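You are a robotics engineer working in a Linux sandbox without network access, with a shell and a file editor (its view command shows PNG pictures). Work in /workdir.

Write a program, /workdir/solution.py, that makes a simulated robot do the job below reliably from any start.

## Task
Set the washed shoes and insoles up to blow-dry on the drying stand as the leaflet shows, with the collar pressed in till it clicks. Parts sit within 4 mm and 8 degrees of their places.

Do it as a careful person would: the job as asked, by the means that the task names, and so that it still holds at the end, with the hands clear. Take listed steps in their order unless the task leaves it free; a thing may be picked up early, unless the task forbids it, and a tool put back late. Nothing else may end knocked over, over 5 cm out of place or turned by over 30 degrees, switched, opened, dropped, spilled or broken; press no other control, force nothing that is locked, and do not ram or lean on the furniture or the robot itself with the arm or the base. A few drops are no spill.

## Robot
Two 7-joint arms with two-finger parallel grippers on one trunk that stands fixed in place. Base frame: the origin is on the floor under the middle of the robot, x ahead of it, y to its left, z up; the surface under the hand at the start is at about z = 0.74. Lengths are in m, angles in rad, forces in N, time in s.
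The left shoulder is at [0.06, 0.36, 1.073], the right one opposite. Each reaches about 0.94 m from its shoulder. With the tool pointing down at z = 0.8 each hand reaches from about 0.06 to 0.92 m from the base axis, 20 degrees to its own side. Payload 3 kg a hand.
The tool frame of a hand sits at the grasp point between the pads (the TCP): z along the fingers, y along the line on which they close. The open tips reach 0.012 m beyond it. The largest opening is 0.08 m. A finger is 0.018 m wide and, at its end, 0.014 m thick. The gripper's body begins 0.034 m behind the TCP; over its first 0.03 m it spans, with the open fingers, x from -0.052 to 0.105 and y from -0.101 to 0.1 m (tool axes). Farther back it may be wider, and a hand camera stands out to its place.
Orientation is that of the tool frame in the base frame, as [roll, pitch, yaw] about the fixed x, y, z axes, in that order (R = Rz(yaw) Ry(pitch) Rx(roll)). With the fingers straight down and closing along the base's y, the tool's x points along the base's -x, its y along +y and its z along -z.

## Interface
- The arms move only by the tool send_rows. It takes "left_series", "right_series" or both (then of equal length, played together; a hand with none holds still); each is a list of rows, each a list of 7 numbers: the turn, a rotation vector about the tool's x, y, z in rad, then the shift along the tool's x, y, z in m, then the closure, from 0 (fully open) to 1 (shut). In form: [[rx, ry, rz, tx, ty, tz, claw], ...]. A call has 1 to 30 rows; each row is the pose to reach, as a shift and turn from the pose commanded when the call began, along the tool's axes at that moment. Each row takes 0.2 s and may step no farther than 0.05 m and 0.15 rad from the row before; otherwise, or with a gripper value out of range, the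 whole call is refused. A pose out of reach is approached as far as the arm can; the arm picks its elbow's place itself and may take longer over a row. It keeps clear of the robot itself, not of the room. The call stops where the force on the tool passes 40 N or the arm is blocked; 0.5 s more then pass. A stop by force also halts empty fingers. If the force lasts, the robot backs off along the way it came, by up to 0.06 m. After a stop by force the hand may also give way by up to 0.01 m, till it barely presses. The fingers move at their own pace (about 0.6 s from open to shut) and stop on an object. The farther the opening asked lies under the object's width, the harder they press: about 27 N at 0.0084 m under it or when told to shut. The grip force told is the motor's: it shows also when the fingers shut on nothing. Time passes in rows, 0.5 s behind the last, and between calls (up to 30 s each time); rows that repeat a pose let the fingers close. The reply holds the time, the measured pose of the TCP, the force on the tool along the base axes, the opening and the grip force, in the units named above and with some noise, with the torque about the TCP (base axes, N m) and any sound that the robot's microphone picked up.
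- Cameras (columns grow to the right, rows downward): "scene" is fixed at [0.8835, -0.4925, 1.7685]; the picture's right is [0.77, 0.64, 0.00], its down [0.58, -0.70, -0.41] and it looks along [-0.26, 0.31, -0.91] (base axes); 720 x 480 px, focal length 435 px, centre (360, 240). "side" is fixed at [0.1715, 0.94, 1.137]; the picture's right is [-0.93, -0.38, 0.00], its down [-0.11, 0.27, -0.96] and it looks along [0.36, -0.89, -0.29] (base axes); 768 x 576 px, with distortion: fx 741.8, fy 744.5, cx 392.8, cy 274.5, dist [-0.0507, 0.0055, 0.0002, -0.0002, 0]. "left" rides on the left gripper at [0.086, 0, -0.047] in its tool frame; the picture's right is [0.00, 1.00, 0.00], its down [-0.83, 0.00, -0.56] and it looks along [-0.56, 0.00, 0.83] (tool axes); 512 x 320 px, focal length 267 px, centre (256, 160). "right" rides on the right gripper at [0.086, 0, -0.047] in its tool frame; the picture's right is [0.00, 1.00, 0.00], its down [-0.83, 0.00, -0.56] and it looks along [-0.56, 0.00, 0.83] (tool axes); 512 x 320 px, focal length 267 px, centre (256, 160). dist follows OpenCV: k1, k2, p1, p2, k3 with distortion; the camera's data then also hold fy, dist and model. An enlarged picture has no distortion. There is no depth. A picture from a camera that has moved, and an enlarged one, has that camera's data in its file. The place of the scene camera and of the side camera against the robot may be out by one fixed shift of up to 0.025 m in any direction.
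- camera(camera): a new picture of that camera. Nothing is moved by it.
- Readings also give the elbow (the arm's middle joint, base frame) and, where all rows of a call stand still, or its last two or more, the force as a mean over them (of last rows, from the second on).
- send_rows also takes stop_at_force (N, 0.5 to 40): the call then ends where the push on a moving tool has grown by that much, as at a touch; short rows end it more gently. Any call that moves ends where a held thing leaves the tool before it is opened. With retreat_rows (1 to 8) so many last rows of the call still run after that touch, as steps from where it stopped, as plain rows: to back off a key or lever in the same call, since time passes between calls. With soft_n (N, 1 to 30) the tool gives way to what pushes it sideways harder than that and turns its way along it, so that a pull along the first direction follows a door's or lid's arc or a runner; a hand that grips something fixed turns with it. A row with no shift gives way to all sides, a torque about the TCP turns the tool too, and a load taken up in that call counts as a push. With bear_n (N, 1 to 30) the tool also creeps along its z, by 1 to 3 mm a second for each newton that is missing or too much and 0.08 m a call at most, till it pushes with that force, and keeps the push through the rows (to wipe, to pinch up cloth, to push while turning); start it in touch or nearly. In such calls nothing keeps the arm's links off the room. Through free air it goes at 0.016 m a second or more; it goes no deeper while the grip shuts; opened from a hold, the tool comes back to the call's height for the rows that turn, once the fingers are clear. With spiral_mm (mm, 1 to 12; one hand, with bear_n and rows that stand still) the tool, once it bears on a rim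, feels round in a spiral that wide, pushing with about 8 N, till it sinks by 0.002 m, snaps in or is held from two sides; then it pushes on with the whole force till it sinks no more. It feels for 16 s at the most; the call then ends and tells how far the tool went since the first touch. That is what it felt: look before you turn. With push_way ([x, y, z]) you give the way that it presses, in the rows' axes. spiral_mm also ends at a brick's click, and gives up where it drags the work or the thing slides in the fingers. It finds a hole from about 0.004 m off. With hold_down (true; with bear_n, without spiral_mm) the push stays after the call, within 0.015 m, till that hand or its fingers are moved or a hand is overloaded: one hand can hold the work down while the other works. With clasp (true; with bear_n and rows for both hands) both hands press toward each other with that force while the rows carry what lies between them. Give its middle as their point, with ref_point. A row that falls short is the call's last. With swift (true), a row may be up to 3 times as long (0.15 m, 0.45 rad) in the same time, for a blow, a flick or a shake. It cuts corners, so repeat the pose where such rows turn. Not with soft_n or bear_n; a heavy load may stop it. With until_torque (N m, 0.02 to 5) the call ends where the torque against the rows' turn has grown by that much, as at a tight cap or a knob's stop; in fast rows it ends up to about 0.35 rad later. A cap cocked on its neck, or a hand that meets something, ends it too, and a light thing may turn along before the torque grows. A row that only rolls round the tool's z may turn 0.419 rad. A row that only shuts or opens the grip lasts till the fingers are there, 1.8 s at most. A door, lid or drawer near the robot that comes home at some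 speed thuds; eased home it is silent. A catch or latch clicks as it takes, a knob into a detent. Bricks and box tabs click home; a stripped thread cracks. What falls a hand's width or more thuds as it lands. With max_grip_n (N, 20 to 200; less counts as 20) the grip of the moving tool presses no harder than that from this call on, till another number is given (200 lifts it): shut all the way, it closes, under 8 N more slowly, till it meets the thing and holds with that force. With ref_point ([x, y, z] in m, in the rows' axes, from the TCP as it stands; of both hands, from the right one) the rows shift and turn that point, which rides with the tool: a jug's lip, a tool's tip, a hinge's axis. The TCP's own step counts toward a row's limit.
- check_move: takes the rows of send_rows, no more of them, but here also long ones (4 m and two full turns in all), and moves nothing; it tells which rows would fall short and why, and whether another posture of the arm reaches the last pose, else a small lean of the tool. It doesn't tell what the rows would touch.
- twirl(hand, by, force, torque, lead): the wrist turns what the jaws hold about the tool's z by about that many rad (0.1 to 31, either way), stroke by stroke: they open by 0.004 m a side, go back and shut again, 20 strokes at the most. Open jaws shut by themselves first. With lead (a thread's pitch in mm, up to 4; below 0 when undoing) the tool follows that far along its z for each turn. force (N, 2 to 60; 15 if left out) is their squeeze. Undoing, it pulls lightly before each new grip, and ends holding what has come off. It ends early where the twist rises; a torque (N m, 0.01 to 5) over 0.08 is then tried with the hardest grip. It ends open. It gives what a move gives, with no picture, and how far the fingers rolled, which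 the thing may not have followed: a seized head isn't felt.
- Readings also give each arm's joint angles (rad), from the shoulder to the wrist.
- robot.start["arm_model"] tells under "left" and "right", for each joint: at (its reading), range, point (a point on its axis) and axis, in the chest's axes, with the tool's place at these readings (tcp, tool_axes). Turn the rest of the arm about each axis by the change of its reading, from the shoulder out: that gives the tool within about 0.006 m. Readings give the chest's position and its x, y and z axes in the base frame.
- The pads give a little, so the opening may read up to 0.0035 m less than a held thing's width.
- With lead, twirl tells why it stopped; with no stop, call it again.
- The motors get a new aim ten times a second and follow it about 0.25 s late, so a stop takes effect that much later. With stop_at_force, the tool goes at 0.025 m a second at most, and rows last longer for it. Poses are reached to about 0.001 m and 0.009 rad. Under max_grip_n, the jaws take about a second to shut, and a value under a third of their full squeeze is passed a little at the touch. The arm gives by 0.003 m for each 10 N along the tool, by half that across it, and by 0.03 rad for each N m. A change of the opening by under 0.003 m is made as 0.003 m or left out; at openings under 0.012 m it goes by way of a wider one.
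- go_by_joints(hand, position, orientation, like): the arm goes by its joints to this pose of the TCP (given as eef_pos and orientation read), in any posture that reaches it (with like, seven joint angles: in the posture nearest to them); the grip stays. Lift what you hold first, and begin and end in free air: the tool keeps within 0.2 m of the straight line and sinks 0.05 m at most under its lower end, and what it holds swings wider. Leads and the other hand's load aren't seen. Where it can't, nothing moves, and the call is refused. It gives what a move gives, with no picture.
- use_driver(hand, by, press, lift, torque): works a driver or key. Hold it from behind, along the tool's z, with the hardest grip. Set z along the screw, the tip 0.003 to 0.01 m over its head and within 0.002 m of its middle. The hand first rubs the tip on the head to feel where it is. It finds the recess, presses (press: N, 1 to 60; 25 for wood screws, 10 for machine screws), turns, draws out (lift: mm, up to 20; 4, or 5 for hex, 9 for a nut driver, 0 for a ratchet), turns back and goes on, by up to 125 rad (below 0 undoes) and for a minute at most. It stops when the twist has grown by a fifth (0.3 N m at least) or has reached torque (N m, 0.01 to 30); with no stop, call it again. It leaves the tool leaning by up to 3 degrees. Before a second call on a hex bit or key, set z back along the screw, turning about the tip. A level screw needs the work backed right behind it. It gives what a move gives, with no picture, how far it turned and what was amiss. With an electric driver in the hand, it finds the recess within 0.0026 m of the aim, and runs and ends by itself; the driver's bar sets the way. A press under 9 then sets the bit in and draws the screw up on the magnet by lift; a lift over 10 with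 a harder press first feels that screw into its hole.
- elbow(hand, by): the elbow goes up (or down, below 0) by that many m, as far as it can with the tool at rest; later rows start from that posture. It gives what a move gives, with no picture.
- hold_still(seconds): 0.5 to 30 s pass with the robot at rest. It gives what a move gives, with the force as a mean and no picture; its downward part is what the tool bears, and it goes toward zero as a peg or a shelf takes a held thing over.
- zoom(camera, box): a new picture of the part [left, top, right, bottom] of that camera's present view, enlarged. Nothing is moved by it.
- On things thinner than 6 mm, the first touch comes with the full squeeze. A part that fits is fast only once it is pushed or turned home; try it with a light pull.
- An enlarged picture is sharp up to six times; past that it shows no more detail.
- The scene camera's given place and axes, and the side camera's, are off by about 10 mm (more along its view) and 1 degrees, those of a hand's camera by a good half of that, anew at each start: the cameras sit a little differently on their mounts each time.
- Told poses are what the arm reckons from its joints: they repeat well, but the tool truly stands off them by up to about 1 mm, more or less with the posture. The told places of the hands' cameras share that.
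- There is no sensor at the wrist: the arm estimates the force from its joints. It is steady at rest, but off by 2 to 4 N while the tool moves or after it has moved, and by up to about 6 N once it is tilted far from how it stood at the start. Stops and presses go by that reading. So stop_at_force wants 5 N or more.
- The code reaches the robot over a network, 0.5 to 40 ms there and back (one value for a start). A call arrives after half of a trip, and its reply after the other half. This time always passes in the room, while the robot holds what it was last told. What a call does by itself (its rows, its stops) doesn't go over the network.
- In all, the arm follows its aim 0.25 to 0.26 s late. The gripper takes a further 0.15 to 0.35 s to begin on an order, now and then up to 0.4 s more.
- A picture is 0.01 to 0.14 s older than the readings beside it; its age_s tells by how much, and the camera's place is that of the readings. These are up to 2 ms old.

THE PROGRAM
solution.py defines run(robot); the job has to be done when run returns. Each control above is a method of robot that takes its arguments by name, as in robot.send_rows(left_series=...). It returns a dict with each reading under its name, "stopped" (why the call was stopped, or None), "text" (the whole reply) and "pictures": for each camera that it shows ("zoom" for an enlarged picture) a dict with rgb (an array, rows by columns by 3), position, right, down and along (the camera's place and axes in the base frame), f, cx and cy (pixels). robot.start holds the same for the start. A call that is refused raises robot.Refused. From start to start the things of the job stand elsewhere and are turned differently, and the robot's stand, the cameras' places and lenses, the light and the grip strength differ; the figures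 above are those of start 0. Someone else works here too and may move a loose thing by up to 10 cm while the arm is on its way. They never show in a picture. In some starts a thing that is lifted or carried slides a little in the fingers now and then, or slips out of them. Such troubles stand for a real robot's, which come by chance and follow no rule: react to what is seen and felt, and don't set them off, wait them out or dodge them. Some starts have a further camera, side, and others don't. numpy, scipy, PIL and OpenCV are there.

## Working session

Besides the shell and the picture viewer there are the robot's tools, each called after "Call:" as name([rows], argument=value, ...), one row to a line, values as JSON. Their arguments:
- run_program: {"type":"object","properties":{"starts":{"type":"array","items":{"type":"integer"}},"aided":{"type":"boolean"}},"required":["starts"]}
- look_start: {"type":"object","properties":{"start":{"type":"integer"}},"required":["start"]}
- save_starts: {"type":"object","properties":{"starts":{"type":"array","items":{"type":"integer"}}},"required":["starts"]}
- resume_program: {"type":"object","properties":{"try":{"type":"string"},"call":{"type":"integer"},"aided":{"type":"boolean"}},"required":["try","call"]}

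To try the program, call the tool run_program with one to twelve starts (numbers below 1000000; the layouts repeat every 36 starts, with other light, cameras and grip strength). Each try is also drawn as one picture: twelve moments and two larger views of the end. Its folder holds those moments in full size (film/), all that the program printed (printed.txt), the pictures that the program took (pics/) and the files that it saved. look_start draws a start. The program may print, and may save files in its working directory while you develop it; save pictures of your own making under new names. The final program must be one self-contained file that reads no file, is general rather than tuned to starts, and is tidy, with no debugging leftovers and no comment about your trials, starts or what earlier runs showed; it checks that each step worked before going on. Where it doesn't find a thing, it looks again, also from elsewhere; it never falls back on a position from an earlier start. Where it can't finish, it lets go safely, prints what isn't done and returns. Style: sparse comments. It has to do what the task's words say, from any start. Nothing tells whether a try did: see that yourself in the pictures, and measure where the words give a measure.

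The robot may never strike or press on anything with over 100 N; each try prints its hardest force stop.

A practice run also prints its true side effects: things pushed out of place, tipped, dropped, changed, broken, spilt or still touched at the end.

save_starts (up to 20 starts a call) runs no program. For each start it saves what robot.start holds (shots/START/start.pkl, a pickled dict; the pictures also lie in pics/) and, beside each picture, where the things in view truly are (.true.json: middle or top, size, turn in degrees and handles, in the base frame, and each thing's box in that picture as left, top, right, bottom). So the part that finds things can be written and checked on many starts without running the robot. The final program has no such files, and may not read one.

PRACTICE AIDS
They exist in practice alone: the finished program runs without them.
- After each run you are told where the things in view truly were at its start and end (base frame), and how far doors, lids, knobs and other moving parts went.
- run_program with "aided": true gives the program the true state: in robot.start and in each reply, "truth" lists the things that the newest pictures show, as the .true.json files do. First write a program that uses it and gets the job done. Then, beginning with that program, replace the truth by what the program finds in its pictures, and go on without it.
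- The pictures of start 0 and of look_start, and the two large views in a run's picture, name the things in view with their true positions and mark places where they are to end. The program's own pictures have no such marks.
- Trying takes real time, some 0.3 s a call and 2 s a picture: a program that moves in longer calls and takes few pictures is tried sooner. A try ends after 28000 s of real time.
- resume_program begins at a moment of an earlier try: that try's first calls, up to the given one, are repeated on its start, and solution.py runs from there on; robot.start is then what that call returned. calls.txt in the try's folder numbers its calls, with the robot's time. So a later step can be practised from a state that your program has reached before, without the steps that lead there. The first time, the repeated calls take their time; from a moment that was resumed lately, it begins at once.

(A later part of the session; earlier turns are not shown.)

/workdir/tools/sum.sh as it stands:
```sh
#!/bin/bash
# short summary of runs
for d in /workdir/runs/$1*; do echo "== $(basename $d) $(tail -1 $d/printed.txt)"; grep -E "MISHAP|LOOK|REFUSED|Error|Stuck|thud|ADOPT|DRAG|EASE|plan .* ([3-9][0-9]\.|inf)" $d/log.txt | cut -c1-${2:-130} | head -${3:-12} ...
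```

```bash
cd /workdir; cat src/g_job.py | sed -n 1,420p
```

```text
# ---------------------------------------------------------------- knowing where things are

NARROWING = (6, 4, 2.5, 1.5, 1, 1)
NEAR = (14, 25)
ROUGHLY = (7, 14)
LEANS = np.array([shift(z=5) @ turn(x=lean) @ shift(z=-5) for lean in (-5, 0, 5)])
NUDGES = np.array([(0, 5), (0, -5), (5, 0), (-5, 0), (7, 7), (7, -7), (-7, 7), (-7, -7)])


class Scene:
    """The arms, the things on the table and the ways to keep track of them.

    built_in holds the seats of the parts that later ones cover; they are known by the stand's place.
    lost holds the things that were last forgotten, as a hint where to look for them.
    """

    def __init__(self, robot):
        self.arms = {side: Arm(robot, side) for side in SIDES}
        self.table, self.things, self.built_in = Table(), [], {}
        self.setbacks, self.aim, self.lost = [], None, []
        for side, arm in self.arms.items():
            arm.partner = self.arms[other_side(side)]

    def all(self, kind):
        return [thing for thing in self.things if thing.kind is kind]

    def others(self, *things):
        return [other for other in self.things if other not in things]

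    def held(self):
        return [arm.held for arm in self.arms.values() if arm.held]

    def missing(self):
        return [kind for kind in KINDS if len(self.all(kind)) < kind.count]

    def forget(self, thing):
        self.things.remove(thing)
        self.lost = [thing, *self.lost[:3]]

    def room(self, *without):
        return Room(self.others(*without), self.table, self.setbacks)

    def present(self, *without):
        """The room with the arms where they are now."""
        hands = {side: (arm.T, arm.gap) for side, arm in self.arms.items()}
        return Room(self.others(*without), self.table, self.setbacks, hands)

    @property
    def stand(self):
        return self.all(STAND)[0]

    def sitter(self, seat, leeway):
        """The thing that rests within the leeway (mm, degrees) of the seat, if any."""
        home = self.stand.T @ seat.local @ seat.sag
        for thing in self.others(*self.held()):
            if thing.kind is seat.kind and np.less(seat.kind.misfit(thing.T, home), leeway).all():
                return thing

    def go(self, arm, T):
        """Takes the hand to T in stretches and sets the elbow right between them, the more often the nearer the wall."""
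        room = self.present(arm.held)
        poses = room.route(arm, T)
        while True:
            elbows = posture(arm.side, np.array([arm.T, *poses[:10]]))[2]
            stretch = int(np.clip((elbows[:, 1].min() - self.table.right - 100) / 12, 3, 10))
            if abs(arm.joints[2]) > 0.035 * stretch and room.gap(arm.side, arm.T, arm.gap, arm.load) > 16:
                arm.unwind()
            if not poses:
                return
            stretch = 3 if abs(arm.joints[2]) > 0.5 else stretch
            arm.follow(poses[:stretch])
            poses = poses[stretch:]

    def go_look(self, arm, T):
        """Takes an empty hand as far towards a viewpoint as it gets."""
        arm.opening = WIDE
        try:
            self.go(arm, T)
        except Slip:
            raise
        except Mishap as mishap:
            log('LOOK', mishap)
            self.setbacks.append((arm.side, T))
            self.back_off(arm)

    def back_off(self, arm):
        """Draws an empty hand gently out of whatever it is in."""
        if not arm.held and self.present().gap(arm.side, arm.T, WIDE) < 12:
            back = arm.T @ shift(z=-50)
            arm.play(between(arm.T, back if back[2, 3] > arm.T[2, 3] else shift(z=20) @ back, 12, 6), stop_at_force=15)

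    def park(self, arm):
        if apart(arm.T, PARK[arm.side])[0] > 20:
            self.go(arm, PARK[arm.side])

    def use(self, side):
        self.park(self.arms[side].partner)
        return self.arms[side]

    def views(self, side, spots, distance, headings=(None,)):
        """Pictures of those spots that the hand can get a look at."""
        arm, views = self.use(side), []
        for spot, heading in itertools.product(spots, headings):
            T = self.room().viewpoint(side, np.array(spot, float), distance, heading)[1]
            if T is not None:
                self.go_look(arm, T)
                views.append(arm.picture())
        return views

    def overview(self, side, offset=0):
        sign = 1 if side == 'left' else -1
        spots = [(x + offset, sign * (y + offset), 0) for x, y in ((470, 130), (820, 130), (820, 400), (470, 400))]
        return self.views(side, spots, 430)

    def glances(self, spot, distance=300):
        """Pictures of the spot from three sides, by the empty hand that gets there best."""
        options = []
        for side in SIDES:
            cost, T = self.room().viewpoint(side, spot, distance)
            if T is not None and not self.arms[side].held:
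                options.append((cost + length(T[:3, 3] - self.arms[side].T[:3, 3]) / 300, side, heading_of(T @ DOWN)))
        if not options:
            return []
        _, side, yaw = min(options)
        return self.views(side, [spot], distance, yaw + np.array([-65, 0, 65]))

    def survey(self):
        """Measures the table, finds the things and sets the hands' cameras right."""
        views, arms = [], list(self.arms.values())
        for arm in arms:
            own = self.overview(arm.side)
            arm.white = white_of(own)
            locate_fingers(arm, own)
            if arm.side == 'left':
                self.table.measure(own)
            views += own
        self.find(views, (LEAFLET, STAND))
        if self.all(STAND):
            calibrate(arms, [self.stand], views, (8, 6, 4, 3, 2))
        self.find(views)
        self.seek(views, False)
        self.table.clear = 0
        for side, headings in (('right', (-50, 20, 90)), ('left', (-90, -20, 50))):
            views += self.views(side, [self.stand.middle], 330, headings)
        calibrate(arms, [self.stand], views, (6, 4, 3))
        for arm in arms:
            locate_fingers(arm, views)
        calibrate(arms, self.things, views, (6, 4, 2.5, 1.5, 1.5))

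    def sightings(self, clues, kind, fallen):
        """The best guesses at one more thing of the kind, with their scores."""
        found = [clues.search(kind)] if fallen or kind is not INSOLE else []
        for rack in self.all(RACK) if kind is INSOLE else ():
            found += clues.racked(rack, [y for y in (-20, 20) if all(
                length(apply(rack.T, (0, y, 41)) - insole.middle) > 15 for insole in self.all(INSOLE))])
        for holder in self.all(HOLDER) if kind is DRYER else ():
            found.append(clues.choose(kind, holder.T @ IN_HOLDER.local @ SPINS))
        found += [clues.refine(Thing(kind, t.T), t.spread is LOOSE) for t in self.lost if t.kind is kind]
        if fallen and kind.candidates:
            if self.all(STAND):
                seats = np.array([self.stand.T @ seat.local @ seat.sag for seat in SEATS if seat.kind is kind])
                found += [clues.refine(Thing(kind, T @ alike)) for T in seats for alike in kind.alike]
            score, thing = clues.search(kind, True)
            found.append((score - 0.15, thing))
        return found

    def find(self, views, kinds=KINDS, fallen=False):
        """Adds the missing things that the views show."""
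        clues = Clues(views, self.others(*self.held()), self.table)
        for kind in kinds:
            misses = 0
            while kind in self.missing() and misses < 2:
                score, thing = max(self.sightings(clues, kind, fallen), key=first, default=(0, None))
                log('find', kind.name, round(score, 2), thing and six(thing.T))
                if score < kind.needs:
                    misses += 1
                else:
                    self.things.append(thing)
                    clues.add(thing)

    def seek(self, views, fallen=True):
        """Looks over the whole table, and again from other places, as long as something is missing."""
        for offset in (-40, 50, 0):
            if not self.missing():
                return
            for side in SIDES:
                if not self.arms[side].held:
                    views = views[-10:] + self.overview(side, offset)
            self.find(views, fallen=fallen or not offset)
        if self.missing():
            raise Stuck(f'the {self.missing()[0].name} cannot be found')

    def track(self, thing, views, spread=None):
        """Fits the thing anew, with whatever is seated on it, and returns the share of its outline that is found."""
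        riders = {self.sitter(seat, NEAR) for seat in SEATS} - {None} if thing.kind is STAND else ()
        before, level = thing.T, thing.level
        if spread is None:
            spread = SLIDING if thing.spread is LOOSE and len(views) < 2 else thing.spread

        def attempt(start, handicap=0):
            thing.T = start
            return fit(thing, views, self.others(thing), NARROWING, spread) - handicap, thing.T

        starts = [before, *level @ LEANS] if thing.on_edge else before @ thing.kind.alike
        best = max(map(attempt, starts), key=first)
        start = best[1]
        for nudge in NUDGES * np.sign(spread[:2]) * (not thing.on_edge):
            if best[0] < 0.88 and nudge.any():
                best = max(best, attempt(level @ shift(*nudge) @ inv(level) @ start, 0.05), key=first)
        found, thing.T = best
        for rider in riders:
            rider.T = thing.T @ inv(before) @ rider.T
        return found

    def update(self, views):
        """Corrects the things that the views show well and forgets those that are gone."""
        for thing in self.others(*self.held(), *self.all(LEAFLET), *self.built_in):
            spots, others = apply(thing.T, thing.kind.marks[0]), self.others(thing)
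            good = [view for view in views if length(view.T[:3, 3] - thing.middle) < 520
                    and view.project(spots)[1].mean() > (0.95 if thing.kind is DRYER else 0.6)
                    and len(view.outline(thing, others)[0]) > 25]
            if len(good) > 1 and self.track(thing, good) < 0.42:
                self.forget(thing)

    def review(self, spot):
        """Takes a fresh look around the spot and finds whatever is no longer where it was."""
        views = self.glances(spot)
        self.update(views)
        if self.missing():
            known = list(self.things)
            self.table.clear = 90 if self.all(LEAFLET) else 265
            self.find(views, fallen=True)
            self.seek(views)
            self.table.clear = 0
            for thing in self.others(*known):
                self.forget(thing)
                self.find(self.glances(thing.middle, 150 + thing.mesh.radius), [thing.kind], True)
            for thing, seat in self.built_in.items() if self.all(STAND) else ():
                thing.T = self.stand.T @ seat.local


# ---------------------------------------------------------------- the job

def slides(tool, grip, drops, tilts, sides):
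    """Poses to which a held thing may have slid and turned between the pads, the likeliest first."""
    down = -tool[2, :3] * (1, 0, 1)
    aside = np.cross(down, (0, 1, 0))
    tries = itertools.product((0, 7, 14, 21, -7, 29)[:drops], (0, -9, 9, -18, 18, -28, 28, -38, 38)[:tilts],
                              (0, -9, 9)[:sides])
    return [tool @ shift(*(drop * down + x * aside)) @ turn(y=tilt) @ inv(grip)
            for drop, tilt, x in sorted(tries, key=np.linalg.norm)]


class Job(Scene):
    def __init__(self, robot):
        super().__init__(robot)
        self.tries, self.done, self.clicked = dict.fromkeys(SEATS, 0), set(), False
        self.failures = 0

    def filled(self, seat):
        """Whether the seat holds its thing. What was found right once is allowed a wider error of measurement."""
        if seat.kind is COLLAR:
            return self.clicked and bool(self.sitter(seat, ROUGHLY))
        if self.sitter(seat, seat.leeway * (1.3 if seat in self.done else 1)):
            self.done.add(seat)
            return True
        self.done.discard(seat)
        return False

    def next_seats(self):
        """The open seats of the first step that isn't finished; after several tries a rough fit has to do."""
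        steps = ([seat for seat in seats if not (self.filled(seat) or self.tries[seat] > 3 and self.sitter(seat, ROUGHLY))]
                 for seats in STEPS)
        return next(filter(None, steps), [])

    def free_spots(self, thing, room):
        """Up to four places in the middle of the table that have room for the thing."""
        spots, chosen = itertools.product(range(420, 700, 45), range(-360, 361, 45)), []
        for spot in sorted(spots, key=lambda s: abs(s[0] - 540) + abs(s[1])):
            if len(chosen) < 4 and all(length(np.subtract(spot, other)) > 120 for other in chosen):
                if room.to_things([(*spot, 15)], 200) > thing.mesh.radius + 25:
                    chosen.append(spot)
        return chosen

    def stations(self, thing, room):
        """Places where the thing can be put down to be taken anew."""
        kind, stops = thing.kind, []
        if kind is INSOLE:
            rack = self.all(RACK)[0]
            return [Stop(kind, [rack.T @ seat.local @ twin], 0, seat, rack) for seat in IN_RACK for twin in RACK.twins
                    if room.to_things(apply(rack.T @ seat.local, [(0, 0, 35)])) > 10]
        yaws = (0,) if kind.round else range(0, 360 // len(kind.twins), 30)
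        for spot, yaw, rest in itertools.product(self.free_spots(thing, room), yaws, kind.rests):
            T = turn(z=yaw) @ rest
            stops.append(Stop(kind, [shift(*(spot - apply(T, thing.mesh.centre)[:2])) @ T]))
        if kind is DRYER:
            stops += [Stop(kind, [base.T @ seat.local @ shift(z=z) @ spin for z in (0, 8, 16)], (0, 1, 2), seat, base)
                      for base, seat in ((self.all(HOLDER)[0], IN_HOLDER), (self.stand, IN_COLLAR)) for spin in SPINS]
        return stops

    def goal(self, seat):
        home = self.stand.T @ seat.local
        if seat.kind is not INSOLE:
            return Stop(seat.kind, [home], seat=seat, base=self.stand)
        leans = span(21, 3)
        sunk = np.minimum(20, 2.1 / np.tan(np.radians(abs(leans) + 0.01)))
        return Stop(INSOLE, [home @ shift(z=20 - d / 2) @ turn(x=a) @ shift(z=-d / 2) for a, d in zip(leans, sunk)],
                    (leans / 5) ** 2, seat, self.stand)

    def plan(self, thing, goal, *without):
        """The cost and the carries: direct if that is easy, else by way of a station or of the other hand."""
        kind, room, source, own = thing.kind, self.room(thing, *without), Stop(thing.kind, [thing.T]), []
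        if thing.on_edge:
            leans = span(21, 3)
            source = Stop(kind, [thing.level @ shift(z=10) @ turn(x=a) @ shift(z=-10) for a in leans], (leans / 3) ** 2)
        for arm in self.arms.values():
            if arm.held:
                source, own = InHand(arm), [Grasp(arm.grip, arm.grasp.width, 8, 0, arm.grasp.spare)]
        best = cheapest(room, kind.holds() + own, [source, goal], np.inf)
        for enough, spare, start in ((28, False, source), (50, True, source), (50, True, Handover(kind, source))):
            if best[0] > enough:
                stops = [start, goal, *self.stations(thing, room)]
                best = min(best, cheapest(room, kind.holds(spare) + own, stops, best[0]), key=first)
        return best

    def watch(self, arm, thing, both=False):
        """Fits the thing to a close picture of one hand or of both, and raises Mishap if it isn't there."""
        views = [hand.picture(thing) for hand in (arm, arm.partner)[:1 + both]]
        spread, least = ((4 * both, 2, 0, 0.08, 0, 0.02), 0.3) if thing.on_edge else (None, 0.5)
        if self.track(thing, views, spread) < least:
            raise Mishap(f'the {thing.kind.name} is not where it was', thing)

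    def take(self, arm, thing, where, grasp, opening):
        """Grips the thing as if it lay at where; False if it has moved so far that a new plan is needed."""
        def frame():
            return thing.level if thing.on_edge else thing.T

        seen_as, T = inv(frame()) @ where, where @ grasp.T
        self.aim, arm.opening = (arm.side, T), opening
        self.go(arm, T @ shift(z=-STANDOFF))
        for look in range(6):
            self.watch(arm, thing)
            before, T = T, frame() @ seen_as @ grasp.T
            if np.greater(apart(T, where @ grasp.T), (8, 8)).any():
                return False
            arm.line(T @ shift(z=-45 if look else -55))
            if look and np.less(apart(T, before), (2.5, 3)).all():
                break
        racked = thing.on_edge and self.rack_of(thing)
        self.grip(arm, thing, T, grasp)
        if racked:
            self.ease(arm, racked)
        return True

    def rack_of(self, insole):
        return next((rack for rack in self.all(RACK) if length(rack.middle - insole.middle) < 50), None)

    def ease(self, arm, rack):
        """An insole that leans outward jams in the rack, so it is set upright, which draws the rack a little nearer."""
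        insole = arm.held
        lean = np.degrees(np.arcsin(insole.T[2, 1]))
        way = -np.sign(lean) * insole.level[:3, 1]
        if abs(lean) > 7 and dot(way, insole.middle - rack.middle) > 0:
            angle = min(abs(lean) - 4, 10)
            pull = shift(*3.5 * angle * way)
            upright = insole.T @ shift(z=10) @ turn(x=-np.sign(lean) * angle) @ shift(z=-10)
            for thing in [rack] + [other for other in self.others(insole) if other.on_edge and self.rack_of(other)]:
                thing.T = pull @ thing.T
            log('EASE', lean, pull[:3, 3])
            arm.line(pull @ upright @ arm.grip, 3)

    def grip(self, arm, thing, T, grasp):
        """Goes in along the fingers to T, shuts them and checks the hold."""
        opening, upright = arm.opening, thing.T[2, 2] > 0.9999 and thing.kind is not INSOLE
        arm.settle(T @ shift(z=-45))
        stopped = arm.feel(T, 9)
        if apply(T, hand_corners(opening))[:, 2].min() < 2.5:
            stopped = stopped or arm.feel(shift(z=-4) @ T, 6)
            arm.settle(shift(z=0.7) @ arm.T if stopped else T)
        if apart(arm.T, T)[0] > 3.5:
            raise Mishap(f'the hand met something on its way to the {thing.kind.name}', thing)
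        grip = grasp.T @ shift(z=(inv(T) @ arm.T)[2, 3])
        arm.open(0)
        arm.held, arm.grasp, arm.grip, arm.seen, arm.width = thing, grasp, grip, None, arm.gap
        arm.unsure = thing.kind is INSOLE
        if not arm.grips(grasp) or abs(arm.gap - grasp.width) > 6 or self.check_grip(arm) < 0.3:
            arm.held = None
            arm.open(opening)
            raise Mishap(f'the {thing.kind.name} is not well between the fingers', thing)
        if upright and np.less(apart(arm.grip, grip), (4, 4)).all():
            arm.grip = grip

    def fit_held(self, arm, view, starts, spread):
        """Fits the held thing from these poses on till one does well; returns the best share found, and its grip."""
        thing, others, fits = arm.held, self.others(arm.held), []

        def attempt(T, handicap=0):
            thing.T = T
            fits.append((fit(thing, [view], others, NARROWING, spread, arm.T) - handicap, inv(thing.T) @ arm.T))
            return fits[-1][0] > 0.9

        if not any(map(attempt, starts)) and thing.kind is DRYER:
            for T in arm.T @ inv(max(fits, key=first)[1]) @ DRYER.alike[1:]:
                attempt(T, 0.04)
        thing.T = arm.T @ inv(arm.grip)
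        return max(fits, key=first)

    def check_grip(self, arm):
        """Measures how the held thing sits in the fingers and returns the share of its outline that is found.

        After the first time only a clear slide counts.
        """
        thing, spread = arm.held, (2, 1, 2, 0.01, 0.06, 0.01)
        if thing.kind is DRYER and arm.grasp.close:
            arm.unsure = True
            return 1
        view, edge_on = arm.picture(thing), thing.kind is INSOLE and arm.grasp.width < 6
        if arm.seen is None or edge_on:
```

```bash
cd /workdir; cat src/g_job.py | sed -n 420,710p; cat src/z_dev.py
```

```text
        if arm.seen is None or edge_on:
            found, arm.grip = self.fit_held(arm, view, [thing.T], (0, 1, 0, 0, 0, 0) if edge_on else spread)
            arm.seen = arm.grip
        else:
            thing.T = arm.T @ inv(arm.seen)
            found = fit(thing, [view], self.others(thing), (1,), np.zeros(6), arm.T)
            better, seen = self.fit_held(arm, view, slides(arm.T, arm.seen, 4, 5, 1), spread)
            log('regrip', round(found, 2), round(better, 2), six(inv(seen) @ arm.seen))
            if better > found + 0.08 and np.greater(apart(inv(seen), inv(arm.seen)), (2, 3)).any():
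                found, arm.grip, arm.seen = better, arm.grip @ inv(arm.seen) @ seen, seen
                log('ADOPT')
            arm.unsure |= found < 0.6 or max(apart(arm.seen, arm.grasp.T)) > 7 or abs(arm.gap - arm.width) > 2
        thing.T = arm.T @ inv(arm.grip)
        return found

    def call_helper(self, arm):
        """Brings the other hand to where it sees the held thing from the side; False if that fails."""
        helper, thing, room = arm.partner, arm.held, self.present()
        rim = apply(inv(arm.grip), thing.mesh.hull[::len(thing.mesh.hull) // 40 + 1])

        def rate(T):
            eye = apply(inv(arm.T) @ T, CAMERA[:3, 3])
            hidden = hand_mesh(round(arm.gap)).hides(eye, rim).mean()
            crowded = max(110 - room.to_other_arm(helper.side, T, WIDE, bulk(helper.side, T)), 0)
            return 40 * hidden + 30 * (1 - abs(unit(eye)[1])) ** 2 + (crowded / 25) ** 2

        T = room.viewpoint(helper.side, thing.middle - 15 * UP, 340, slopes=(20, 32, 44), rate=rate)[1]
        if T is not None:
            self.go_look(helper, T)
        return T is not None and apart(helper.T, T)[0] < 80

    def look_across(self, arm):
        """Measures with the other hand's camera how the held thing has slid and turned between the pads."""
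        view = arm.partner.picture(arm.held, 35)
        found, grip = self.fit_held(arm, view, slides(arm.T, arm.grip, 6, 9, 3), (9, 1, 9, 0, 0.2, 0))
        grip = grip @ shift(y=(inv(grip) @ arm.grip)[1, 3])
        log('across', arm.held.kind.name, round(found, 2), six(inv(grip) @ arm.grip), truth_of(arm.held))
        if found > 0.6 and max(apart(inv(grip), inv(arm.grip))) > 1.2:
            arm.grip = arm.seen = grip
            arm.held.T = arm.T @ inv(grip)

    def hand_over(self, giver, where, twin, grasp):
        """Brings the held thing to where the other hand can take it with that grasp, and passes it on."""
        thing, taker = giver.held, giver.partner
        self.aim = giver.side, where
        self.lift(giver)
        self.go(giver, where)
        self.check_grip(giver)
        self.aim, taker.opening = (taker.side, thing.T @ twin @ grasp.T), grasp.opening
        self.go(taker, thing.T @ twin @ grasp.T @ shift(z=-STANDOFF))
        self.check_grip(giver)
        if giver.unsure:
            self.look_across(giver)
        self.grip(taker, thing, thing.T @ twin @ grasp.T, grasp)
        giver.held = None
        giver.open(giver.grasp.opening)
        giver.line(giver.T @ shift(z=-STANDOFF), 12)
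        self.park(giver)

    def check_base(self, arm, base):
        """Corrects the base's place as far as the hand's camera shows it."""
        if base:
            view = arm.picture()
            shown = len(view.outline(base, self.others(base))[0])
            log('base shown', shown)
            if shown > 80 and self.track(base, [view], (2, 2, 0, 0, 0, 0.006)) < 0.45:
                raise Mishap(f'the {base.kind.name} is not where it was', base)

    def lift(self, arm):
        if arm.held.mesh.lowest(arm.held.T) < 70:
            arm.line(shift(z=35) @ arm.T, 8)

    def put(self, arm, stop, where, opening):
        """Carries the held thing to where, seats it and lets go."""
        thing, seat, base = arm.held, stop.seat, stop.base
        local = inv(base.T) @ where if base else None
        short = max(local[2, 3] - seat.local[2, 3], 0) if seat else 0
        depth = seat.depth - short if seat else 0
        way = where[:3, 2] if depth else UP

        def above(height):
            return shift(*(height * way)) @ (base.T @ local if base else where) @ arm.grip

        def left():
            return dot(arm.T[:3, 3] - above(0)[:3, 3], way)

        def check_room():
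            if self.room(thing).gap(arm.side, above(0), arm.gap) < -2 or np.isinf(strain(arm.side, above(0))):
                raise Mishap(f'the {thing.kind.name} has turned too far in the fingers')

        def measure():
            nonlocal watched
            self.check_grip(arm)
            if arm.unsure and watched is None:
                watched = self.call_helper(arm)
            if watched:
                self.look_across(arm)
            check_room()

        def bear(force, **options):
            reply = arm.play([arm.T] * 8, bear_n=force, push_way=(-way @ arm.T[:3, :3]).tolist(), **options)
            self.clicked |= thing.kind is COLLAR and 'snap' in reply['text']

        self.aim, watched = (arm.side, above(0)), None
        check_room()
        in_place = np.less(apart(thing.T, where), NEAR).all() and left() < 4
        if in_place:
            arm.settle(shift(z=2) @ arm.T)
        else:
            self.lift(arm)
            self.go(arm, above(depth + 35))
        for height in (2,) if in_place else (depth + 12, depth + (12 if thing.kind is INSOLE else 5)):
            self.check_base(arm, base)
            measure()
            if arm.feel(above(height), 12):
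                arm.line(shift(z=20) @ arm.T, 8)
                raise Mishap(f'the {thing.kind.name} met something on its way down')
            arm.settle(above(height))
        arm.feel(above(0 if short > 1 else -3), 7)
        log('touch: left', round(left(), 1))
        if left() > 3:
            measure()
        if depth and left() > 5:
            bear(9, soft_n=5)
            log('bear: left', round(left(), 1), 'off', six(inv(above(left())) @ arm.T))
        if depth and left() > 5 and thing.kind is not INSOLE:
            bear(9, spiral_mm=3)
            log('spiral: left', round(left(), 1), 'off', six(inv(above(left())) @ arm.T))
        if abs(left()) > (6 if depth else 9):
            arm.line(above(depth + 20), 8)
            raise Mishap(f'the {thing.kind.name} does not go down into its place')
        if seat and seat.push > 7:
            bear(seat.push)
        if seat and thing.kind is COLLAR and not self.clicked:
            bear(30)
        log('put: left', round(left(), 1))
        arm.held, thing.T = None, base.T @ seat.local @ turn(z=heading_of(local)) @ seat.sag if base else where
        arm.open(min(opening, arm.gap + 12))
        arm.line(arm.T @ shift(z=-STANDOFF), 12)
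        self.check_base(arm, base)
        self.watch(arm, thing, bool(watched))
        if base: log('placed', six(inv(base.T @ seat.local @ seat.sag) @ thing.T), np.round(thing.kind.misfit(thing.T, base.T @ seat.local @ seat.sag), 1), truth_of(thing))

    def drag(self, thing):
        """Draws a thing that cannot be gripped where it lies towards open space, with the shut fingers on its top."""
        room, points = self.room(thing), apply(thing.T, thing.mesh.cloud)
        top = points[(points[:, 2] - 0.4 * length((points - thing.middle)[:, :2])).argmax()]
        points = points[points[:, 2] > points[:, 2].min() + 3][::3] + UP

        def promise(way):
            gaps = np.array([room.distances(points + share * way, 45) for share in (0, 0.15, 0.3, 0.6, 1)])
            blocked = (gaps < 3).mean(1)
            return (gaps[-1].mean() - 150 * (blocked.max() - blocked[0]) - length(top + way - (560, 0, 0)) / 12
                    + RANDOM.normal())

        way = max((45 * spin[:3, 0] for spin in SPINS), key=promise)
        poses = np.array([shift(*top) @ spin @ turn(y=tilt) @ DOWN @ shift(z=-12) @ turn(z=flip)
                          for spin in SPINS[::2] for tilt in (0, 25, 45) for flip in (0, 90, 180, 270)])
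        options = sorted((cost + 6 * (1 + T[2, 2]), side, k) for side in SIDES
                         for k, (T, cost) in enumerate(zip(poses, strain(side, poses) + room.doubt(side, poses))))
        for cost, side, k in options:
            T = shift(z=6) @ poses[k]
            if np.isfinite(cost) and all(room.toll(side, shift(*share * way) @ T, 0, 0) < 8 for share in (0, 0.5, 1)):
                arm = self.use(side)
                log('DRAG', side, top.round(), way.round(), six(T @ DOWN))
                self.aim, arm.opening = (side, T), 0
                self.go(arm, shift(z=45) @ T)
                arm.feel(shift(z=-14) @ T, 6)
                arm.play(between(arm.T, shift(*way) @ arm.T, 3, 3), bear_n=6, push_way=(-T[2, :3]).tolist())
                arm.line(shift(z=55) @ arm.T)
                thing.T = shift(*way) @ thing.T
                return

    def bring(self, seats):
        """Takes one step towards filling one of the seats."""
        kind = seats[0].kind
        for seat in SEATS[:SEATS.index(seats[0])]:
            if seat.kind in (JOINER, CARTRIDGE) and seat.kind is not kind:
                self.built_in[self.sitter(seat, ROUGHLY)] = seat
        settled = [self.sitter(seat, ROUGHLY) for seat in SEATS if seat.kind is kind and seat not in seats]
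        things = self.held() or [thing for thing in self.all(kind) if thing not in settled]
        seat = max(seats, key=lambda seat: (self.stand.T @ seat.local)[0, 3])
        for thing in list(things):
            spot = apply(inv(self.stand.T), thing.middle)
            if (abs(spot[:2]) < (170, 115)).all():
                things, seat = [thing], min(seats, key=lambda seat: length(seat.local[:3, 3] - spot))
        cost, carries, thing = min([(*self.plan(thing, self.goal(seat)), thing) for thing in things], key=first)
        log('plan', kind.name, round(cost, 1), len(carries), carries and type(carries[0][0]).__name__)
        if cost > 50 and self.sitter(seat, ROUGHLY):
            self.tries[seat] += 4
            return
        if not carries or self.failures % 5 == 4:
            for arm in self.arms.values():
                if arm.held:
                    self.set_down(arm)
                    raise Mishap(f'the {kind.name} was not held well enough', thing)
            if not thing.on_edge and not (kind is DRYER and thing.T[2, 2] > 0.9) and not self.sitter(seat, NEAR):
                self.drag(thing)
            raise Mishap(f'there is no way to bring the {kind.name} to its place', thing)
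        source, stop, side, g = carries[0]
        passing, taking = isinstance(source, Handover), (source, side, g)
        if passing:
            pick, meeting, twin = source.choice(side, g)
            taking = source.source, 1 - side, pick
        arm = self.use(SIDES[taking[1]])
        if not arm.held:
            where, opening = taking[0].choice(*taking[1:])
            if not self.take(arm, thing, where, stop.holds[taking[2]], opening):
                return
        if passing:
            self.hand_over(arm, meeting, twin, stop.holds[g])
        else:
            self.tries[seat] += stop.seat is seat
            self.put(arm, stop, *stop.choice(side, g))

    def recover(self, mishap):
        """Backs away and takes stock."""
        thing = mishap.thing
        if self.aim and not isinstance(mishap, Slip):
            self.setbacks.append(self.aim)
        spot = (thing.middle if thing else self.aim[1][:3, 3]) * (1, 1, 0)
        for arm in self.arms.values():
            self.back_off(arm)
            arm.unsure = True
        if thing in self.others(*self.held()):
            self.forget(thing)
        if self.missing() or not self.held():
            self.review(spot)

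    def work(self):
        self.survey()
        trouble, checked = None, False
        for _ in range(90):
            try:
                if trouble or self.missing():
                    mishap, trouble = trouble or Mishap('something is missing'), None
                    self.recover(mishap)
                elif self.next_seats():
                    checked = False
                    self.bring(self.next_seats())
                    self.failures = 0
                elif not checked:
                    self.review(self.all(DRYER)[0].middle)
                    self.review(self.stand.middle)
                    checked = True
                else:
                    return
            except Mishap as mishap:
                log('MISHAP', mishap)
                trouble, self.failures = mishap, self.failures + 1
                if self.failures > 16:
                    raise Stuck(str(mishap)) from mishap

    def set_down(self, arm):
        """Lowers the held thing as it is, on a free spot if there is one, and lets go."""
        thing = arm.held
        for spot in self.free_spots(thing, self.room(thing))[:1]:
            with contextlib.suppress(Mishap):
                self.lift(arm)
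                self.go(arm, shift(*(spot - thing.middle[:2]), 60 - thing.mesh.lowest(thing.T)) @ arm.T)
        for _ in range(4):
            if not arm.held or arm.feel(shift(z=-100) @ arm.T, 7):
                break
        arm.held = None
        arm.open(arm.gap + 14)
        self.back_off(arm)

    def finish(self):
        """Gets the hands empty and clear, and tells what isn't done."""
        for arm in sorted(self.arms.values(), key=lambda arm: arm.T[2, 3]):
            with contextlib.suppress(Mishap, arm.robot.Refused):
                if arm.held:
                    self.set_down(arm)
                self.park(arm)
        undone = [seat.kind.name for seat in SEATS if not (self.all(STAND) and self.filled(seat))]
        print('Not in place: ' + ', '.join(undone) if undone else 'All parts are in place.')
        for seat in SEATS:
            t = self.sitter(seat, (30, 40)); log('END', seat.kind.name, t and np.round(seat.kind.misfit(t.T, self.stand.T @ seat.local @ seat.sag), 1))


def run(robot):
    job = Job(robot)
    try:
        job.work()
    except (Mishap, Stuck, robot.Refused) as reason:
        print(f'Cannot go on: {reason}')
    job.finish()


# ---------------------------------------------------------------- development only
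import pickle, time, traceback, warnings; warnings.filterwarnings('ignore')
np.set_printoptions(suppress=True, precision=2, linewidth=200)
NAMES = {'drying stand': STAND, 'leaflet': LEAFLET, 'wooden insole holder': RACK, 'wooden dryer holder': HOLDER,
         'washed green shoe': SHOE, 'washed insole': INSOLE, 'pipe joiner': JOINER, 'air spout': SPOUT,
         'scent cartridge': CARTRIDGE, 'dryer collar': COLLAR, 'travel hair dryer': DRYER}
FUMBLE = []
DEV = dict(n=0, t=0, truth={}, views=[])
LOG = open('log.txt', 'w') if __name__ != 'solution' else None
def log(*a): print('[%d %.0fs]' % (DEV['n'], DEV['t']), *a, file=LOG, flush=True)
def six(T):
    return np.r_[T[:3, 3], Rotation.from_matrix(T[:3, :3]).as_euler('xyz', degrees=True)].round(1)
def truth_of(thing):
    c = [(np.array(t['centre']) * 1000 - TABLE, t) for t in DEV.get('now') or [] if NAMES.get(t['name']) is thing.kind]
    if not c: return ''
    p, t = min(c, key=lambda c: length(c[0] - thing.middle))
    return 'truth-est %s tilt %s/%.0f' % (((p - thing.middle) @ thing.T[:3, :3]).round(1), t['tilt'], np.degrees(np.arccos(min(1, thing.T[2, 2]))))
class Spy:
    def __init__(s, robot):
        s.robot, s.start, s.Refused = robot, robot.start, robot.Refused
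        s.note(robot.start)
    def note(s, r):
        DEV['t'] = r.get('time', DEV['t'])
        if r.get('truth') and r.get('pictures'):
            job = DEV.get('job')
            for t in r['truth']:
                c = np.array(t['centre']) * 1000 - TABLE
                mine = [length(th.middle - c) for th in job.all(NAMES.get(t['name']))] if job else []
                key = (t['name'], tuple(c.round(-1)))
                if mine and min(mine) > 8 and key not in DEV['truth']:
                    DEV['truth'][key] = 1; log('TRUTH off', t['name'], round(min(mine), 1), c, t['yaw'], t['tilt'])
            DEV['now'] = r['truth']; DEV.setdefault('alltruth', []).extend(r['truth'])
    def __getattr__(s, name):
        def call(**kw):
            DEV['n'] += 1
            try: r = getattr(s.robot, name)(**kw)
            except s.Refused as e: log('REFUSED', name, str(e)[:200]); raise
            s.note(r)
            opts = {k: v for k, v in kw.items() if 'series' not in k}
            if name == 'send_rows':
                side = 'left' if 'left_series' in kw else 'right'
                snd = [l for l in r['text'].split('\n') if 'sound' in l.lower() or 'heard' in l.lower()]
                if 'spiral_mm' in kw: log('  SPIRAL', [l for l in r['text'].split('\n') if not l.startswith(('left', 'right', 'time', 'chest', 'truth'))][:4])
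                if r['stopped'] or 'bear_n' in kw or snd:
                    log('  rows', {k: v for k, v in opts.items() if k != 'push_way'}, 'F', np.array(r[side + '_contact_force']), 'gap', r[side + '_finger_gap'], 'STOP', (r['stopped'] or '').replace('the force on the tool changed by as much as was asked; the commanded pose now lies on the row', 'FORCE#').split('#')[0][:250], snd)
                if not r['stopped'] and 'short' in r['text']: log('  SHORT', [l[:300] for l in r['text'].split('\n') if 'short' in l])
                if False:
                    DEV['shown'] = 1; log({k: v for k, v in r.items() if k not in ('truth', 'pictures', 'arm_model') and 'left' not in k and 'right' not in k and k != 'text'}); log(r['text'][:300])
            if name == 'elbow': log('  elbow', kw['hand'], r['stopped'], DEV.get('q' + kw['hand']), '->', np.array(r[kw['hand'] + '_joint angles']), r['text'][:100].split('\n')[0])
            if name == 'go_by_joints':
                log('  unwind', kw['hand'], r['stopped'], DEV.get('q' + kw['hand']), '->', np.array(r[kw['hand'] + '_joint angles']), 'off %.1f' % length(1e3 * (np.array(r[kw['hand'] + '_eef_pos']) - kw['position'])))
            for sd in SIDES:
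                if sd + '_joint angles' in r:
                    DEV['q' + sd] = q = np.array(r[sd + '_joint angles']); DEV['drift'] = max(DEV.get('drift', 0), abs(q[2]))
            return r
        return call
_fit = fit
def fit(thing, views, others, reaches, spread, frame=None):
    before = thing.T.copy()
    q = _fit(thing, views, others, reaches, spread, frame)
    if reaches is not NARROWING: return q
    quiet = frame is not None and (spread[0] == 9 or any(a.held is thing and a.seen is not None for a in DEV['job'].arms.values()))
    if quiet and q < DEV.get(('q', DEV['n']), 0): return q
    DEV['q', DEV['n']] = q
    if frame is None:
        key = ('f', DEV['n'], id(thing))
        if q < DEV.get(key, -1) + 0.05: return q
        DEV[key] = q
    if frame is None: log(' fit', thing.kind.name, len(views), 'q %.2f' % q, six(thing.T), 'moved %.1f %.1f' % apart(before, thing.T))
    elif not quiet: log(' grip', thing.kind.name, 'q %.2f' % q, 'delta', six(inv(frame) @ thing.T @ inv(before) @ frame))
    if len(views) == 1:
        v = views[0]; im = cv2.convertScaleAbs(v.rgb[..., ::-1], alpha=1.2)
        for u in v.project(v.outline(thing, others)[0])[0]: cv2.circle(im, tuple(int(x) for x in (u - 0.5) * 16), 8, (0, 0, 255), -1, cv2.LINE_AA, 4)
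        cv2.imwrite('fit_%03d_%s.jpg' % (DEV['n'], thing.kind.name[:6].strip()), im)
    return q
_cal = calibrate
def calibrate(arms, things, views, reaches):
    t0 = time.process_time(); before = [t.T.copy() for t in things]
    _cal(arms, things, views, reaches)
    log('mounts', {a.side: np.r_[a.mount[:3, 3], np.degrees(untwist(a.mount)[3:])] for a in arms}, 'cpu %.1f' % (time.process_time() - t0))
    for t, b in zip(things, before):
      if max(apart(b, t.T)) > 2.5: log('   ', t.kind.name, six(t.T), 'moved %.1f %.1f' % apart(b, t.T))
_pic = Arm.picture
def picture(s, *a):
    v = _pic(s, *a); job = DEV['job']
    DEV['views'].append(dict(n=DEV['n'], side=s.side, T=s.T, gap=s.gap, mount=s.mount, white=s.white, f=v.f, cx=v.centre[0], cy=v.centre[1],
                             png=cv2.imencode('.png', v.rgb)[1].tobytes(), truth=DEV.get('now'),
                             things=[(t.kind.name, t.T.copy(), t is s.held) for t in job.things]))
    return v
Arm.picture = picture
_init = Job.__init__
def init(s, robot):
    _init(s, robot); DEV['job'] = s
Job.__init__ = init
_open = Arm.open
def open_(s, o):
    _open(s, o); log('  open', s.side, round(o, 1), '-> gap', round(s.gap, 1), 'F', s.force, 'q', s.joints)
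Arm.open = open_
_take = Job.take
def take(s, arm, thing, where, grasp, opening):
    log('TAKE', arm.side, thing.kind.name, 'grasp', six(grasp.T @ DOWN), 'opening', opening, 'tool', six(where @ grasp.T @ DOWN))
    return _take(s, arm, thing, where, grasp, opening)
Job.take = take
_put = Job.put
def put(s, arm, stop, where, opening):
    log('PUT', six(where), 'tool', six(where @ arm.grip @ DOWN), 'F', arm.force)
    th = arm.held
    if th.kind.name in FUMBLE and stop.seat in SEATS:
        FUMBLE.remove(th.kind.name); rng = np.random.default_rng(int(1e3 * abs(th.T[0, 3])))
        s.lift(arm); room = s.room(th)
        for k in range(300):
            spot = np.r_[th.middle[:2] + rng.uniform() * (s.stand.middle - th.middle)[:2] + rng.normal(size=2) * (30 + k / 2), 0]
            R = twist(np.r_[0, 0, 0, unit(np.r_[rng.normal(size=2), 0]) * np.radians(rng.uniform(35, 70))]) @ pose(th.T[:3, :3], 0)
            R[:3, 3] = spot - R[:3, :3] @ th.mesh.centre; R[2, 3] += 45 - th.mesh.lowest(R)
            if s.table.holds(spot, 110) and room.to_things([spot + 15 * UP], 200) > th.mesh.radius + 10 and room.toll(arm.side, R @ arm.grip, 80, 80) < 3 and strain(arm.side, R @ arm.grip) < 3: break
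        s.go(arm, R @ arm.grip); arm.held = None; arm.open(80); arm.line(arm.T @ shift(z=-60))
        raise Slip('FUMBLED ' + th.kind.name, th)
    _put(s, arm, stop, where, opening)
Job.put = put
_run = run
def run(robot):
    t0 = time.time()
    try: _run(Spy(robot))
    except Exception: log(traceback.format_exc()); print(traceback.format_exc()[-120:])
    if 'truth' in robot.start:
        T = {}
        for t in robot.camera(camera='scene')['truth'] + DEV.get('now', []): T.setdefault((t['name'], tuple(t['centre'])), t)
        T = list(T.values()); st = [t for t in T if NAMES[t['name']] is STAND]; out = []
        if st:
            B = shift(*(np.array(st[0]['centre']) * 1000 - TABLE - (0, 0, 21))) @ turn(z=st[0]['yaw'])
            for seat in SEATS:
                H = B @ seat.local; want = apply(H, seat.kind.mesh.centre)
                c = [(length(np.array(t['centre']) * 1000 - TABLE - want), k) for k, t in enumerate(T) if NAMES[t['name']] is seat.kind]
                if c:
                    d, k = min(c); t = T[k]; n = 180 if seat.kind is CARTRIDGE else 360
                    dy = 0 if seat.kind.round else (t['yaw'] - st[0]['yaw'] + n / 2) % n - n / 2
                    out.append('%s %.1f/%d/%d' % (seat.kind.name[:3], d, dy, t['tilt']))
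                    log('TRUE', seat.kind.name, ((np.array(t['centre']) * 1000 - TABLE - want) @ B[:3, :3]).round(1), dy, t['tilt'])
                else: out.append(seat.kind.name[:3] + ' ?')
        print(' '.join(out)); log('TRUE', ' '.join(out))
    pickle.dump(DEV['views'], open('views.pkl', 'wb'))
    print('real %.0f robot %.0f calls %d q3 %.2f' % (time.time() - t0, DEV['t'], DEV['n'], DEV['drift']))
```

Call:
run_program(starts=[51,49,57,48], aided=true)

```text
start 51: the program ran to its end; ended at 790 s after 556 calls; force stops 0; side effects: none; picture: runs/039_start51/film.png
truly, at the start (base frame, m): drying stand middle [0.453, 0.021, 0.761], turned 177.0 degrees; washed green shoe middle [0.401, 0.35, 0.774], turned 95.0 degrees; washed insole middle [0.733, 0.288, 0.782], turned -94.0 degrees; pipe joiner middle [0.509, -0.231, 0.771], turned 119.0 degrees; air spout middle [0.414, -0.3, 0.768], turned -97.0 degrees; washed green shoe middle [0.609, 0.306, 0.774], turned -82.0 degrees; washed insole middle [0.773, 0.285, 0.782], turned -94.0 degrees; pipe joiner middle [0.742, -0.066, 0.771], turned -152.0 degrees; air spout middle [0.61, -0.165, 0.768], turned -152.0 degrees; scent cartridge middle [0.659, -0.415, 0.751], turned 145.0 degrees; travel hair dryer middle [0.83, -0.287, 0.761], turned 125.0 degrees; dryer collar middle [0.569, -0.327, 0.76], turned 154.0 degrees; wooden insole holder middle [0.755, 0.287, 0.76], turned -94.0 degrees; wooden dryer holder middle [0.738, -0.24, 0.758], turned -90.0 degrees
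truly, at the end (base frame, m): drying stand middle [0.453, 0.021, 0.761], turned 177.0 degrees; washed green shoe middle [0.511, -0.027, 0.786], turned 177.0 degrees; washed insole middle [0.511, -0.086, 0.784], turned 177.0 degrees; pipe joiner middle [0.384, -0.02, 0.789], turned -128.0 degrees; air spout middle [0.424, -0.021, 0.822], turned 179.0 degrees; washed green shoe middle [0.515, 0.061, 0.786], turned 177.0 degrees; washed insole middle [0.518, 0.121, 0.784], turned 177.0 degrees; pipe joiner middle [0.388, 0.068, 0.789], turned 97.0 degrees; air spout middle [0.428, 0.067, 0.822], turned 180.0 degrees; scent cartridge middle [0.322, 0.027, 0.769], turned 177.0 degrees; travel hair dryer middle [0.277, 0.03, 0.855], turned 176.0 degrees; dryer collar middle [0.322, 0.027, 0.794], turned -174.0 degrees
All parts are in place.
sho 1.0/0/0 sho 1.3/0/0 ins 1.4/0/3 ins 3.5/0/4 joi 0.8/0/2 joi 1.4/0/2 spo 4.0/3/4 spo 4.5/2/4 car 1.2/0/0 col 1.2/0/0 dry 1.8/-1/2
real 417 robot 790 calls 555 q3 0.71

start 49: the program ran to its end; ended at 1392 s after 944 calls; force stops 0; side effects: none; picture: runs/039_start49/film.png
truly, at the start (base frame, m): drying stand middle [0.621, 0.084, 0.761], turned 7.0 degrees; washed green shoe middle [0.42, 0.351, 0.774], turned -75.0 degrees; washed insole middle [0.773, 0.367, 0.782], turned -105.0 degrees; pipe joiner middle [0.539, -0.131, 0.771], turned -124.0 degrees; air spout middle [0.524, -0.359, 0.768], turned 97.0 degrees; washed green shoe middle [0.602, 0.352, 0.774], turned -114.0 degrees; washed insole middle [0.812, 0.357, 0.782], turned -105.0 degrees; pipe joiner middle [0.564, -0.454, 0.771], turned 137.0 degrees; air spout middle [0.608, -0.209, 0.768], turned -166.0 degrees; scent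 cartridge middle [0.388, -0.093, 0.751], turned 48.0 degrees; travel hair dryer middle [0.747, -0.347, 0.761], turned -167.0 degrees; dryer collar middle [0.386, -0.296, 0.76], turned -144.0 degrees; wooden dryer holder middle [0.738, -0.19, 0.758], turned -90.0 degrees; leaflet middle [0.917, 0.03, 0.873], turned -90.0 degrees
truly, at the end (base frame, m): drying stand middle [0.621, 0.084, 0.761], turned 7.0 degrees; washed green shoe middle [0.567, 0.033, 0.786], turned 7.0 degrees; washed insole middle [0.547, 0.176, 0.784], turned 7.0 degrees; pipe joiner middle [0.682, 0.136, 0.789], turned -15.0 degrees; air spout middle [0.654, 0.043, 0.822], turned 7.0 degrees; washed green shoe middle [0.558, 0.12, 0.786], turned 7.0 degrees; washed insole middle [0.571, -0.027, 0.784], turned 7.0 degrees; pipe joiner middle [0.693, 0.048, 0.789], turned -94.0 degrees; air spout middle [0.644, 0.13, 0.822], turned 7.0 degrees; scent cartridge middle [0.752, 0.099, 0.769], turned -173.0 degrees; travel hair dryer middle [0.796, 0.106, 0.855], turned 8.0 degrees; dryer collar middle [0.752, 0.099, 0.794], turned 129.0 degrees
All parts are in place.
sho 0.5/0/0 sho 1.6/0/0 ins 3.3/0/5 ins 2.8/0/3 joi 1.1/0/3 joi 1.1/0/2 spo 3.8/0/4 spo 3.4/0/4 car 1.1/0/0 col 1.1/0/0 dry 2.0/1/3
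real 695 robot 1392 calls 943 q3 0.65

start 57: the program ran to its end; ended at 1607 s after 1114 calls; force stops 0; side effects: none; picture: runs/039_start57/film.png
truly, at the start (base frame, m): drying stand middle [0.618, 0.058, 0.761], turned -93.0 degrees; washed green shoe middle [0.371, 0.267, 0.774], turned -152.0 degrees; washed insole middle [0.724, 0.357, 0.782], turned -87.0 degrees; pipe joiner middle [0.413, -0.21, 0.771], turned 35.0 degrees; air spout middle [0.556, -0.29, 0.768], turned 4.0 degrees; washed green shoe middle [0.601, 0.368, 0.774], turned -58.0 degrees; washed insole middle [0.764, 0.358, 0.782], turned -87.0 degrees; pipe joiner middle [0.313, -0.193, 0.771], turned 46.0 degrees; air spout middle [0.517, -0.2, 0.768], turned -98.0 degrees; scent cartridge middle [0.39, 0.025, 0.751], turned 5.0 degrees; travel hair dryer middle [0.719, -0.39, 0.761], turned -67.0 degrees; dryer collar middle [0.48, -0.415, 0.76], turned -128.0 degrees; wooden insole holder middle [0.745, 0.358, 0.76], turned -87.0 degrees; wooden dryer holder middle [0.738, -0.19, 0.758], turned -90.0 degrees
truly, at the end (base frame, m): drying stand middle [0.617, 0.058, 0.761], turned -92.0 degrees; washed green shoe middle [0.576, 0.119, 0.786], turned -93.0 degrees; washed insole middle [0.516, 0.122, 0.784], turned -92.0 degrees; pipe joiner middle [0.658, -0.011, 0.789], turned 166.0 degrees; air spout middle [0.573, 0.031, 0.822], turned -94.0 degrees; washed green shoe middle [0.663, 0.114, 0.786], turned -93.0 degrees; washed insole middle [0.723, 0.116, 0.784], turned -92.0 degrees; pipe joiner middle [0.57, -0.008, 0.789], turned 152.0 degrees; air spout middle [0.659, 0.028, 0.822], turned -91.0 degrees; scent cartridge middle [0.61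, -0.075, 0.769], turned -92.0 degrees; travel hair dryer middle [0.608, -0.119, 0.855], turned -93.0 degrees; dryer collar middle [0.611, -0.074, 0.794], turned -94.0 degrees
All parts are in place.
sho 1.0/-1/0 sho 2.0/-1/0 ins 1.1/0/5 ins 2.1/0/5 joi 0.8/0/178 joi 0.8/0/3 spo 3.3/-2/4 spo 3.3/1/4 car 2.6/0/0 col 1.4/0/0 dry 4.0/-1/2
real 761 robot 1607 calls 1113 q3 0.95

start 48: the program ran to its end; ended at 1059 s after 749 calls; force stops 0; side effects: none; picture: runs/039_start48/film.png
truly, at the start (base frame, m): drying stand middle [0.765, 0.013, 0.761], turned -85.0 degrees; washed green shoe middle [0.46, 0.228, 0.774], turned -28.0 degrees; washed insole middle [0.814, 0.309, 0.782], turned -90.0 degrees; pipe joiner middle [0.574, 0.115, 0.771], turned -91.0 degrees; air spout middle [0.592, -0.325, 0.768], turned -48.0 degrees; washed green shoe middle [0.644, 0.312, 0.774], turned -89.0 degrees; washed insole middle [0.854, 0.309, 0.782], turned -90.0 degrees; pipe joiner middle [0.63, -0.233, 0.771], turned 101.0 degrees; air spout middle [0.487, -0.419, 0.768], turned -57.0 degrees; scent cartridge middle [0.749, -0.208, 0.751], turned -77.0 degrees; travel hair dryer middle [0.531, -0.104, 0.761], turned -150.0 degrees; dryer collar middle [0.728, -0.367, 0.76], turned 41.0 degrees; wooden dryer holder middle [0.838, -0.24, 0.758], turned -90.0 degrees; wooden insole holder middle [0.835, 0.309, 0.76], turned -90.0 degrees
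truly, at the end (base frame, m): drying stand middle [0.765, 0.013, 0.761], turned -85.0 degrees; washed green shoe middle [0.716, 0.069, 0.786], turned -85.0 degrees; washed insole middle [0.859, 0.089, 0.784], turned -85.0 degrees; pipe joiner middle [0.815, -0.05, 0.789], turned -118.0 degrees; air spout middle [0.812, -0.01, 0.822], turned -86.0 degrees; washed green shoe middle [0.804, 0.077, 0.786], turned -85.0 degrees; washed insole middle [0.656, 0.063, 0.784], turned -85.0 degrees; pipe joiner middle [0.727, -0.057, 0.789], turned -141.0 degrees; air spout middle [0.724, -0.018, 0.822], turned -85.0 degrees; scent cartridge middle [0.777, -0.119, 0.769], turned -85.0 degrees; travel hair dryer middle [0.781, -0.163, 0.855], turned -84.0 degrees; dryer collar middle [0.777, -0.118, 0.794], turned -84.0 degrees
Not in place: insole
sho 0.7/0/0 sho 1.0/0/0 ins 2.3/0/5 ins 7.4/0/3 joi 1.6/0/3 joi 0.9/0/3 spo 4.1/0/4 spo 4.3/-1/4 car 0.7/0/0 col 0.7/0/0 dry 2.4/1/3
real 517 robot 1058 calls 748 q3 0.91
```

```bash
cd /workdir; tools/sum.sh 039 150 30
```

```text
== 039_start48 real 517 robot 1058 calls 748 q3 0.91
[72 113s] ADOPT
[124 164s] MISHAP the shoe slipped out of the fingers
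[174 228s] plan insole 34.4 1 Stop
[186 253s] MISHAP the insole has turned too far in the fingers
[186 253s] plan insole 35.1 1 InHand
[215 285s] plan insole 43.4 1 Stop
[231 313s] MISHAP the insole is not well between the fingers
[255 354s] plan insole 56.7 1 Stop
[310 430s] MISHAP the joiner has turned too far in the fingers
[324 446s] ADOPT
[423 568s] MISHAP the spout slipped out of the fingers
[445 604s] plan spout 42.4 1 Handover
[496 691s] MISHAP the spout does not go down into its place
[693 975s] plan spout 31.3 1 Stop
== 039_start49 real 695 robot 1392 calls 943 q3 0.65
[168 246s] MISHAP the shoe slipped out of the fingers
[202 300s] MISHAP the shoe slipped out of the fingers
[286 417s] MISHAP the insole does not go down into its place
[332 474s] EASE 7.013507314684907 [-10.2    2.69  -0.  ]
[359 513s] MISHAP the insole does not go down into its place
[386 554s] MISHAP the insole does not go down into its place
[415 596s] MISHAP the insole does not go down into its place
[742 1025s] plan dryer 42.4 1 Handover
[757 1076s] MISHAP the dryer slipped out of the fingers
[785 1119s] plan dryer 43.7 1 Handover
[823 1206s] ADOPT
[835 1219s] ADOPT
[838 1240s] MISHAP the dryer does not go down into its place
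[841 1241s] ADOPT
[853 1258s] ADOPT
== 039_start51 real 417 robot 790 calls 555 q3 0.71
[77 122s] ADOPT
[95 141s] MISHAP the shoe is not where it was
[135 202s] ADOPT
[318 440s] ADOPT
[325 448s] ADOPT
[456 612s] MISHAP the collar has turned too far in the fingers
[470 628s] ADOPT
[482 640s] plan dryer 41.9 1 Handover
== 039_start57 real 761 robot 1607 calls 1113 q3 0.95
[312 397s] MISHAP the hand met something on its way to the insole
[349 460s] MISHAP the hand met something on its way to the insole
[378 512s] MISHAP the hand met something on its way to the insole
[413 576s] MISHAP the hand met something on its way to the insole
[436 613s] MISHAP there is no way to bring the insole to its place
[474 686s] MISHAP the hand met something on its way to the insole
[517 758s] MISHAP the insole met something on its way down
[522 765s] REFUSED go_by_joints it found no way there; nothing moved
[541 786s] MISHAP the insole has turned too far in the fingers
[545 796s] REFUSED go_by_joints it found no way there; nothing moved
[567 823s] MISHAP the insole does not go down into its place
[567 823s] plan insole 33.1 1 InHand
[572 836s] MISHAP the insole was not held well enough
[735 1082s] MISHAP the joiner slipped out of the fingers
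[751 1107s] plan joiner 33.2 2 Stop
[794 1172s] ADOPT
[851 1242s] ADOPT
[951 1383s] MISHAP the cartridge has turned too far in the fingers
[962 1399s] LOOK the right arm did not get there: out of reach
[997 1439s] MISHAP the collar has turned too far in the fingers
```

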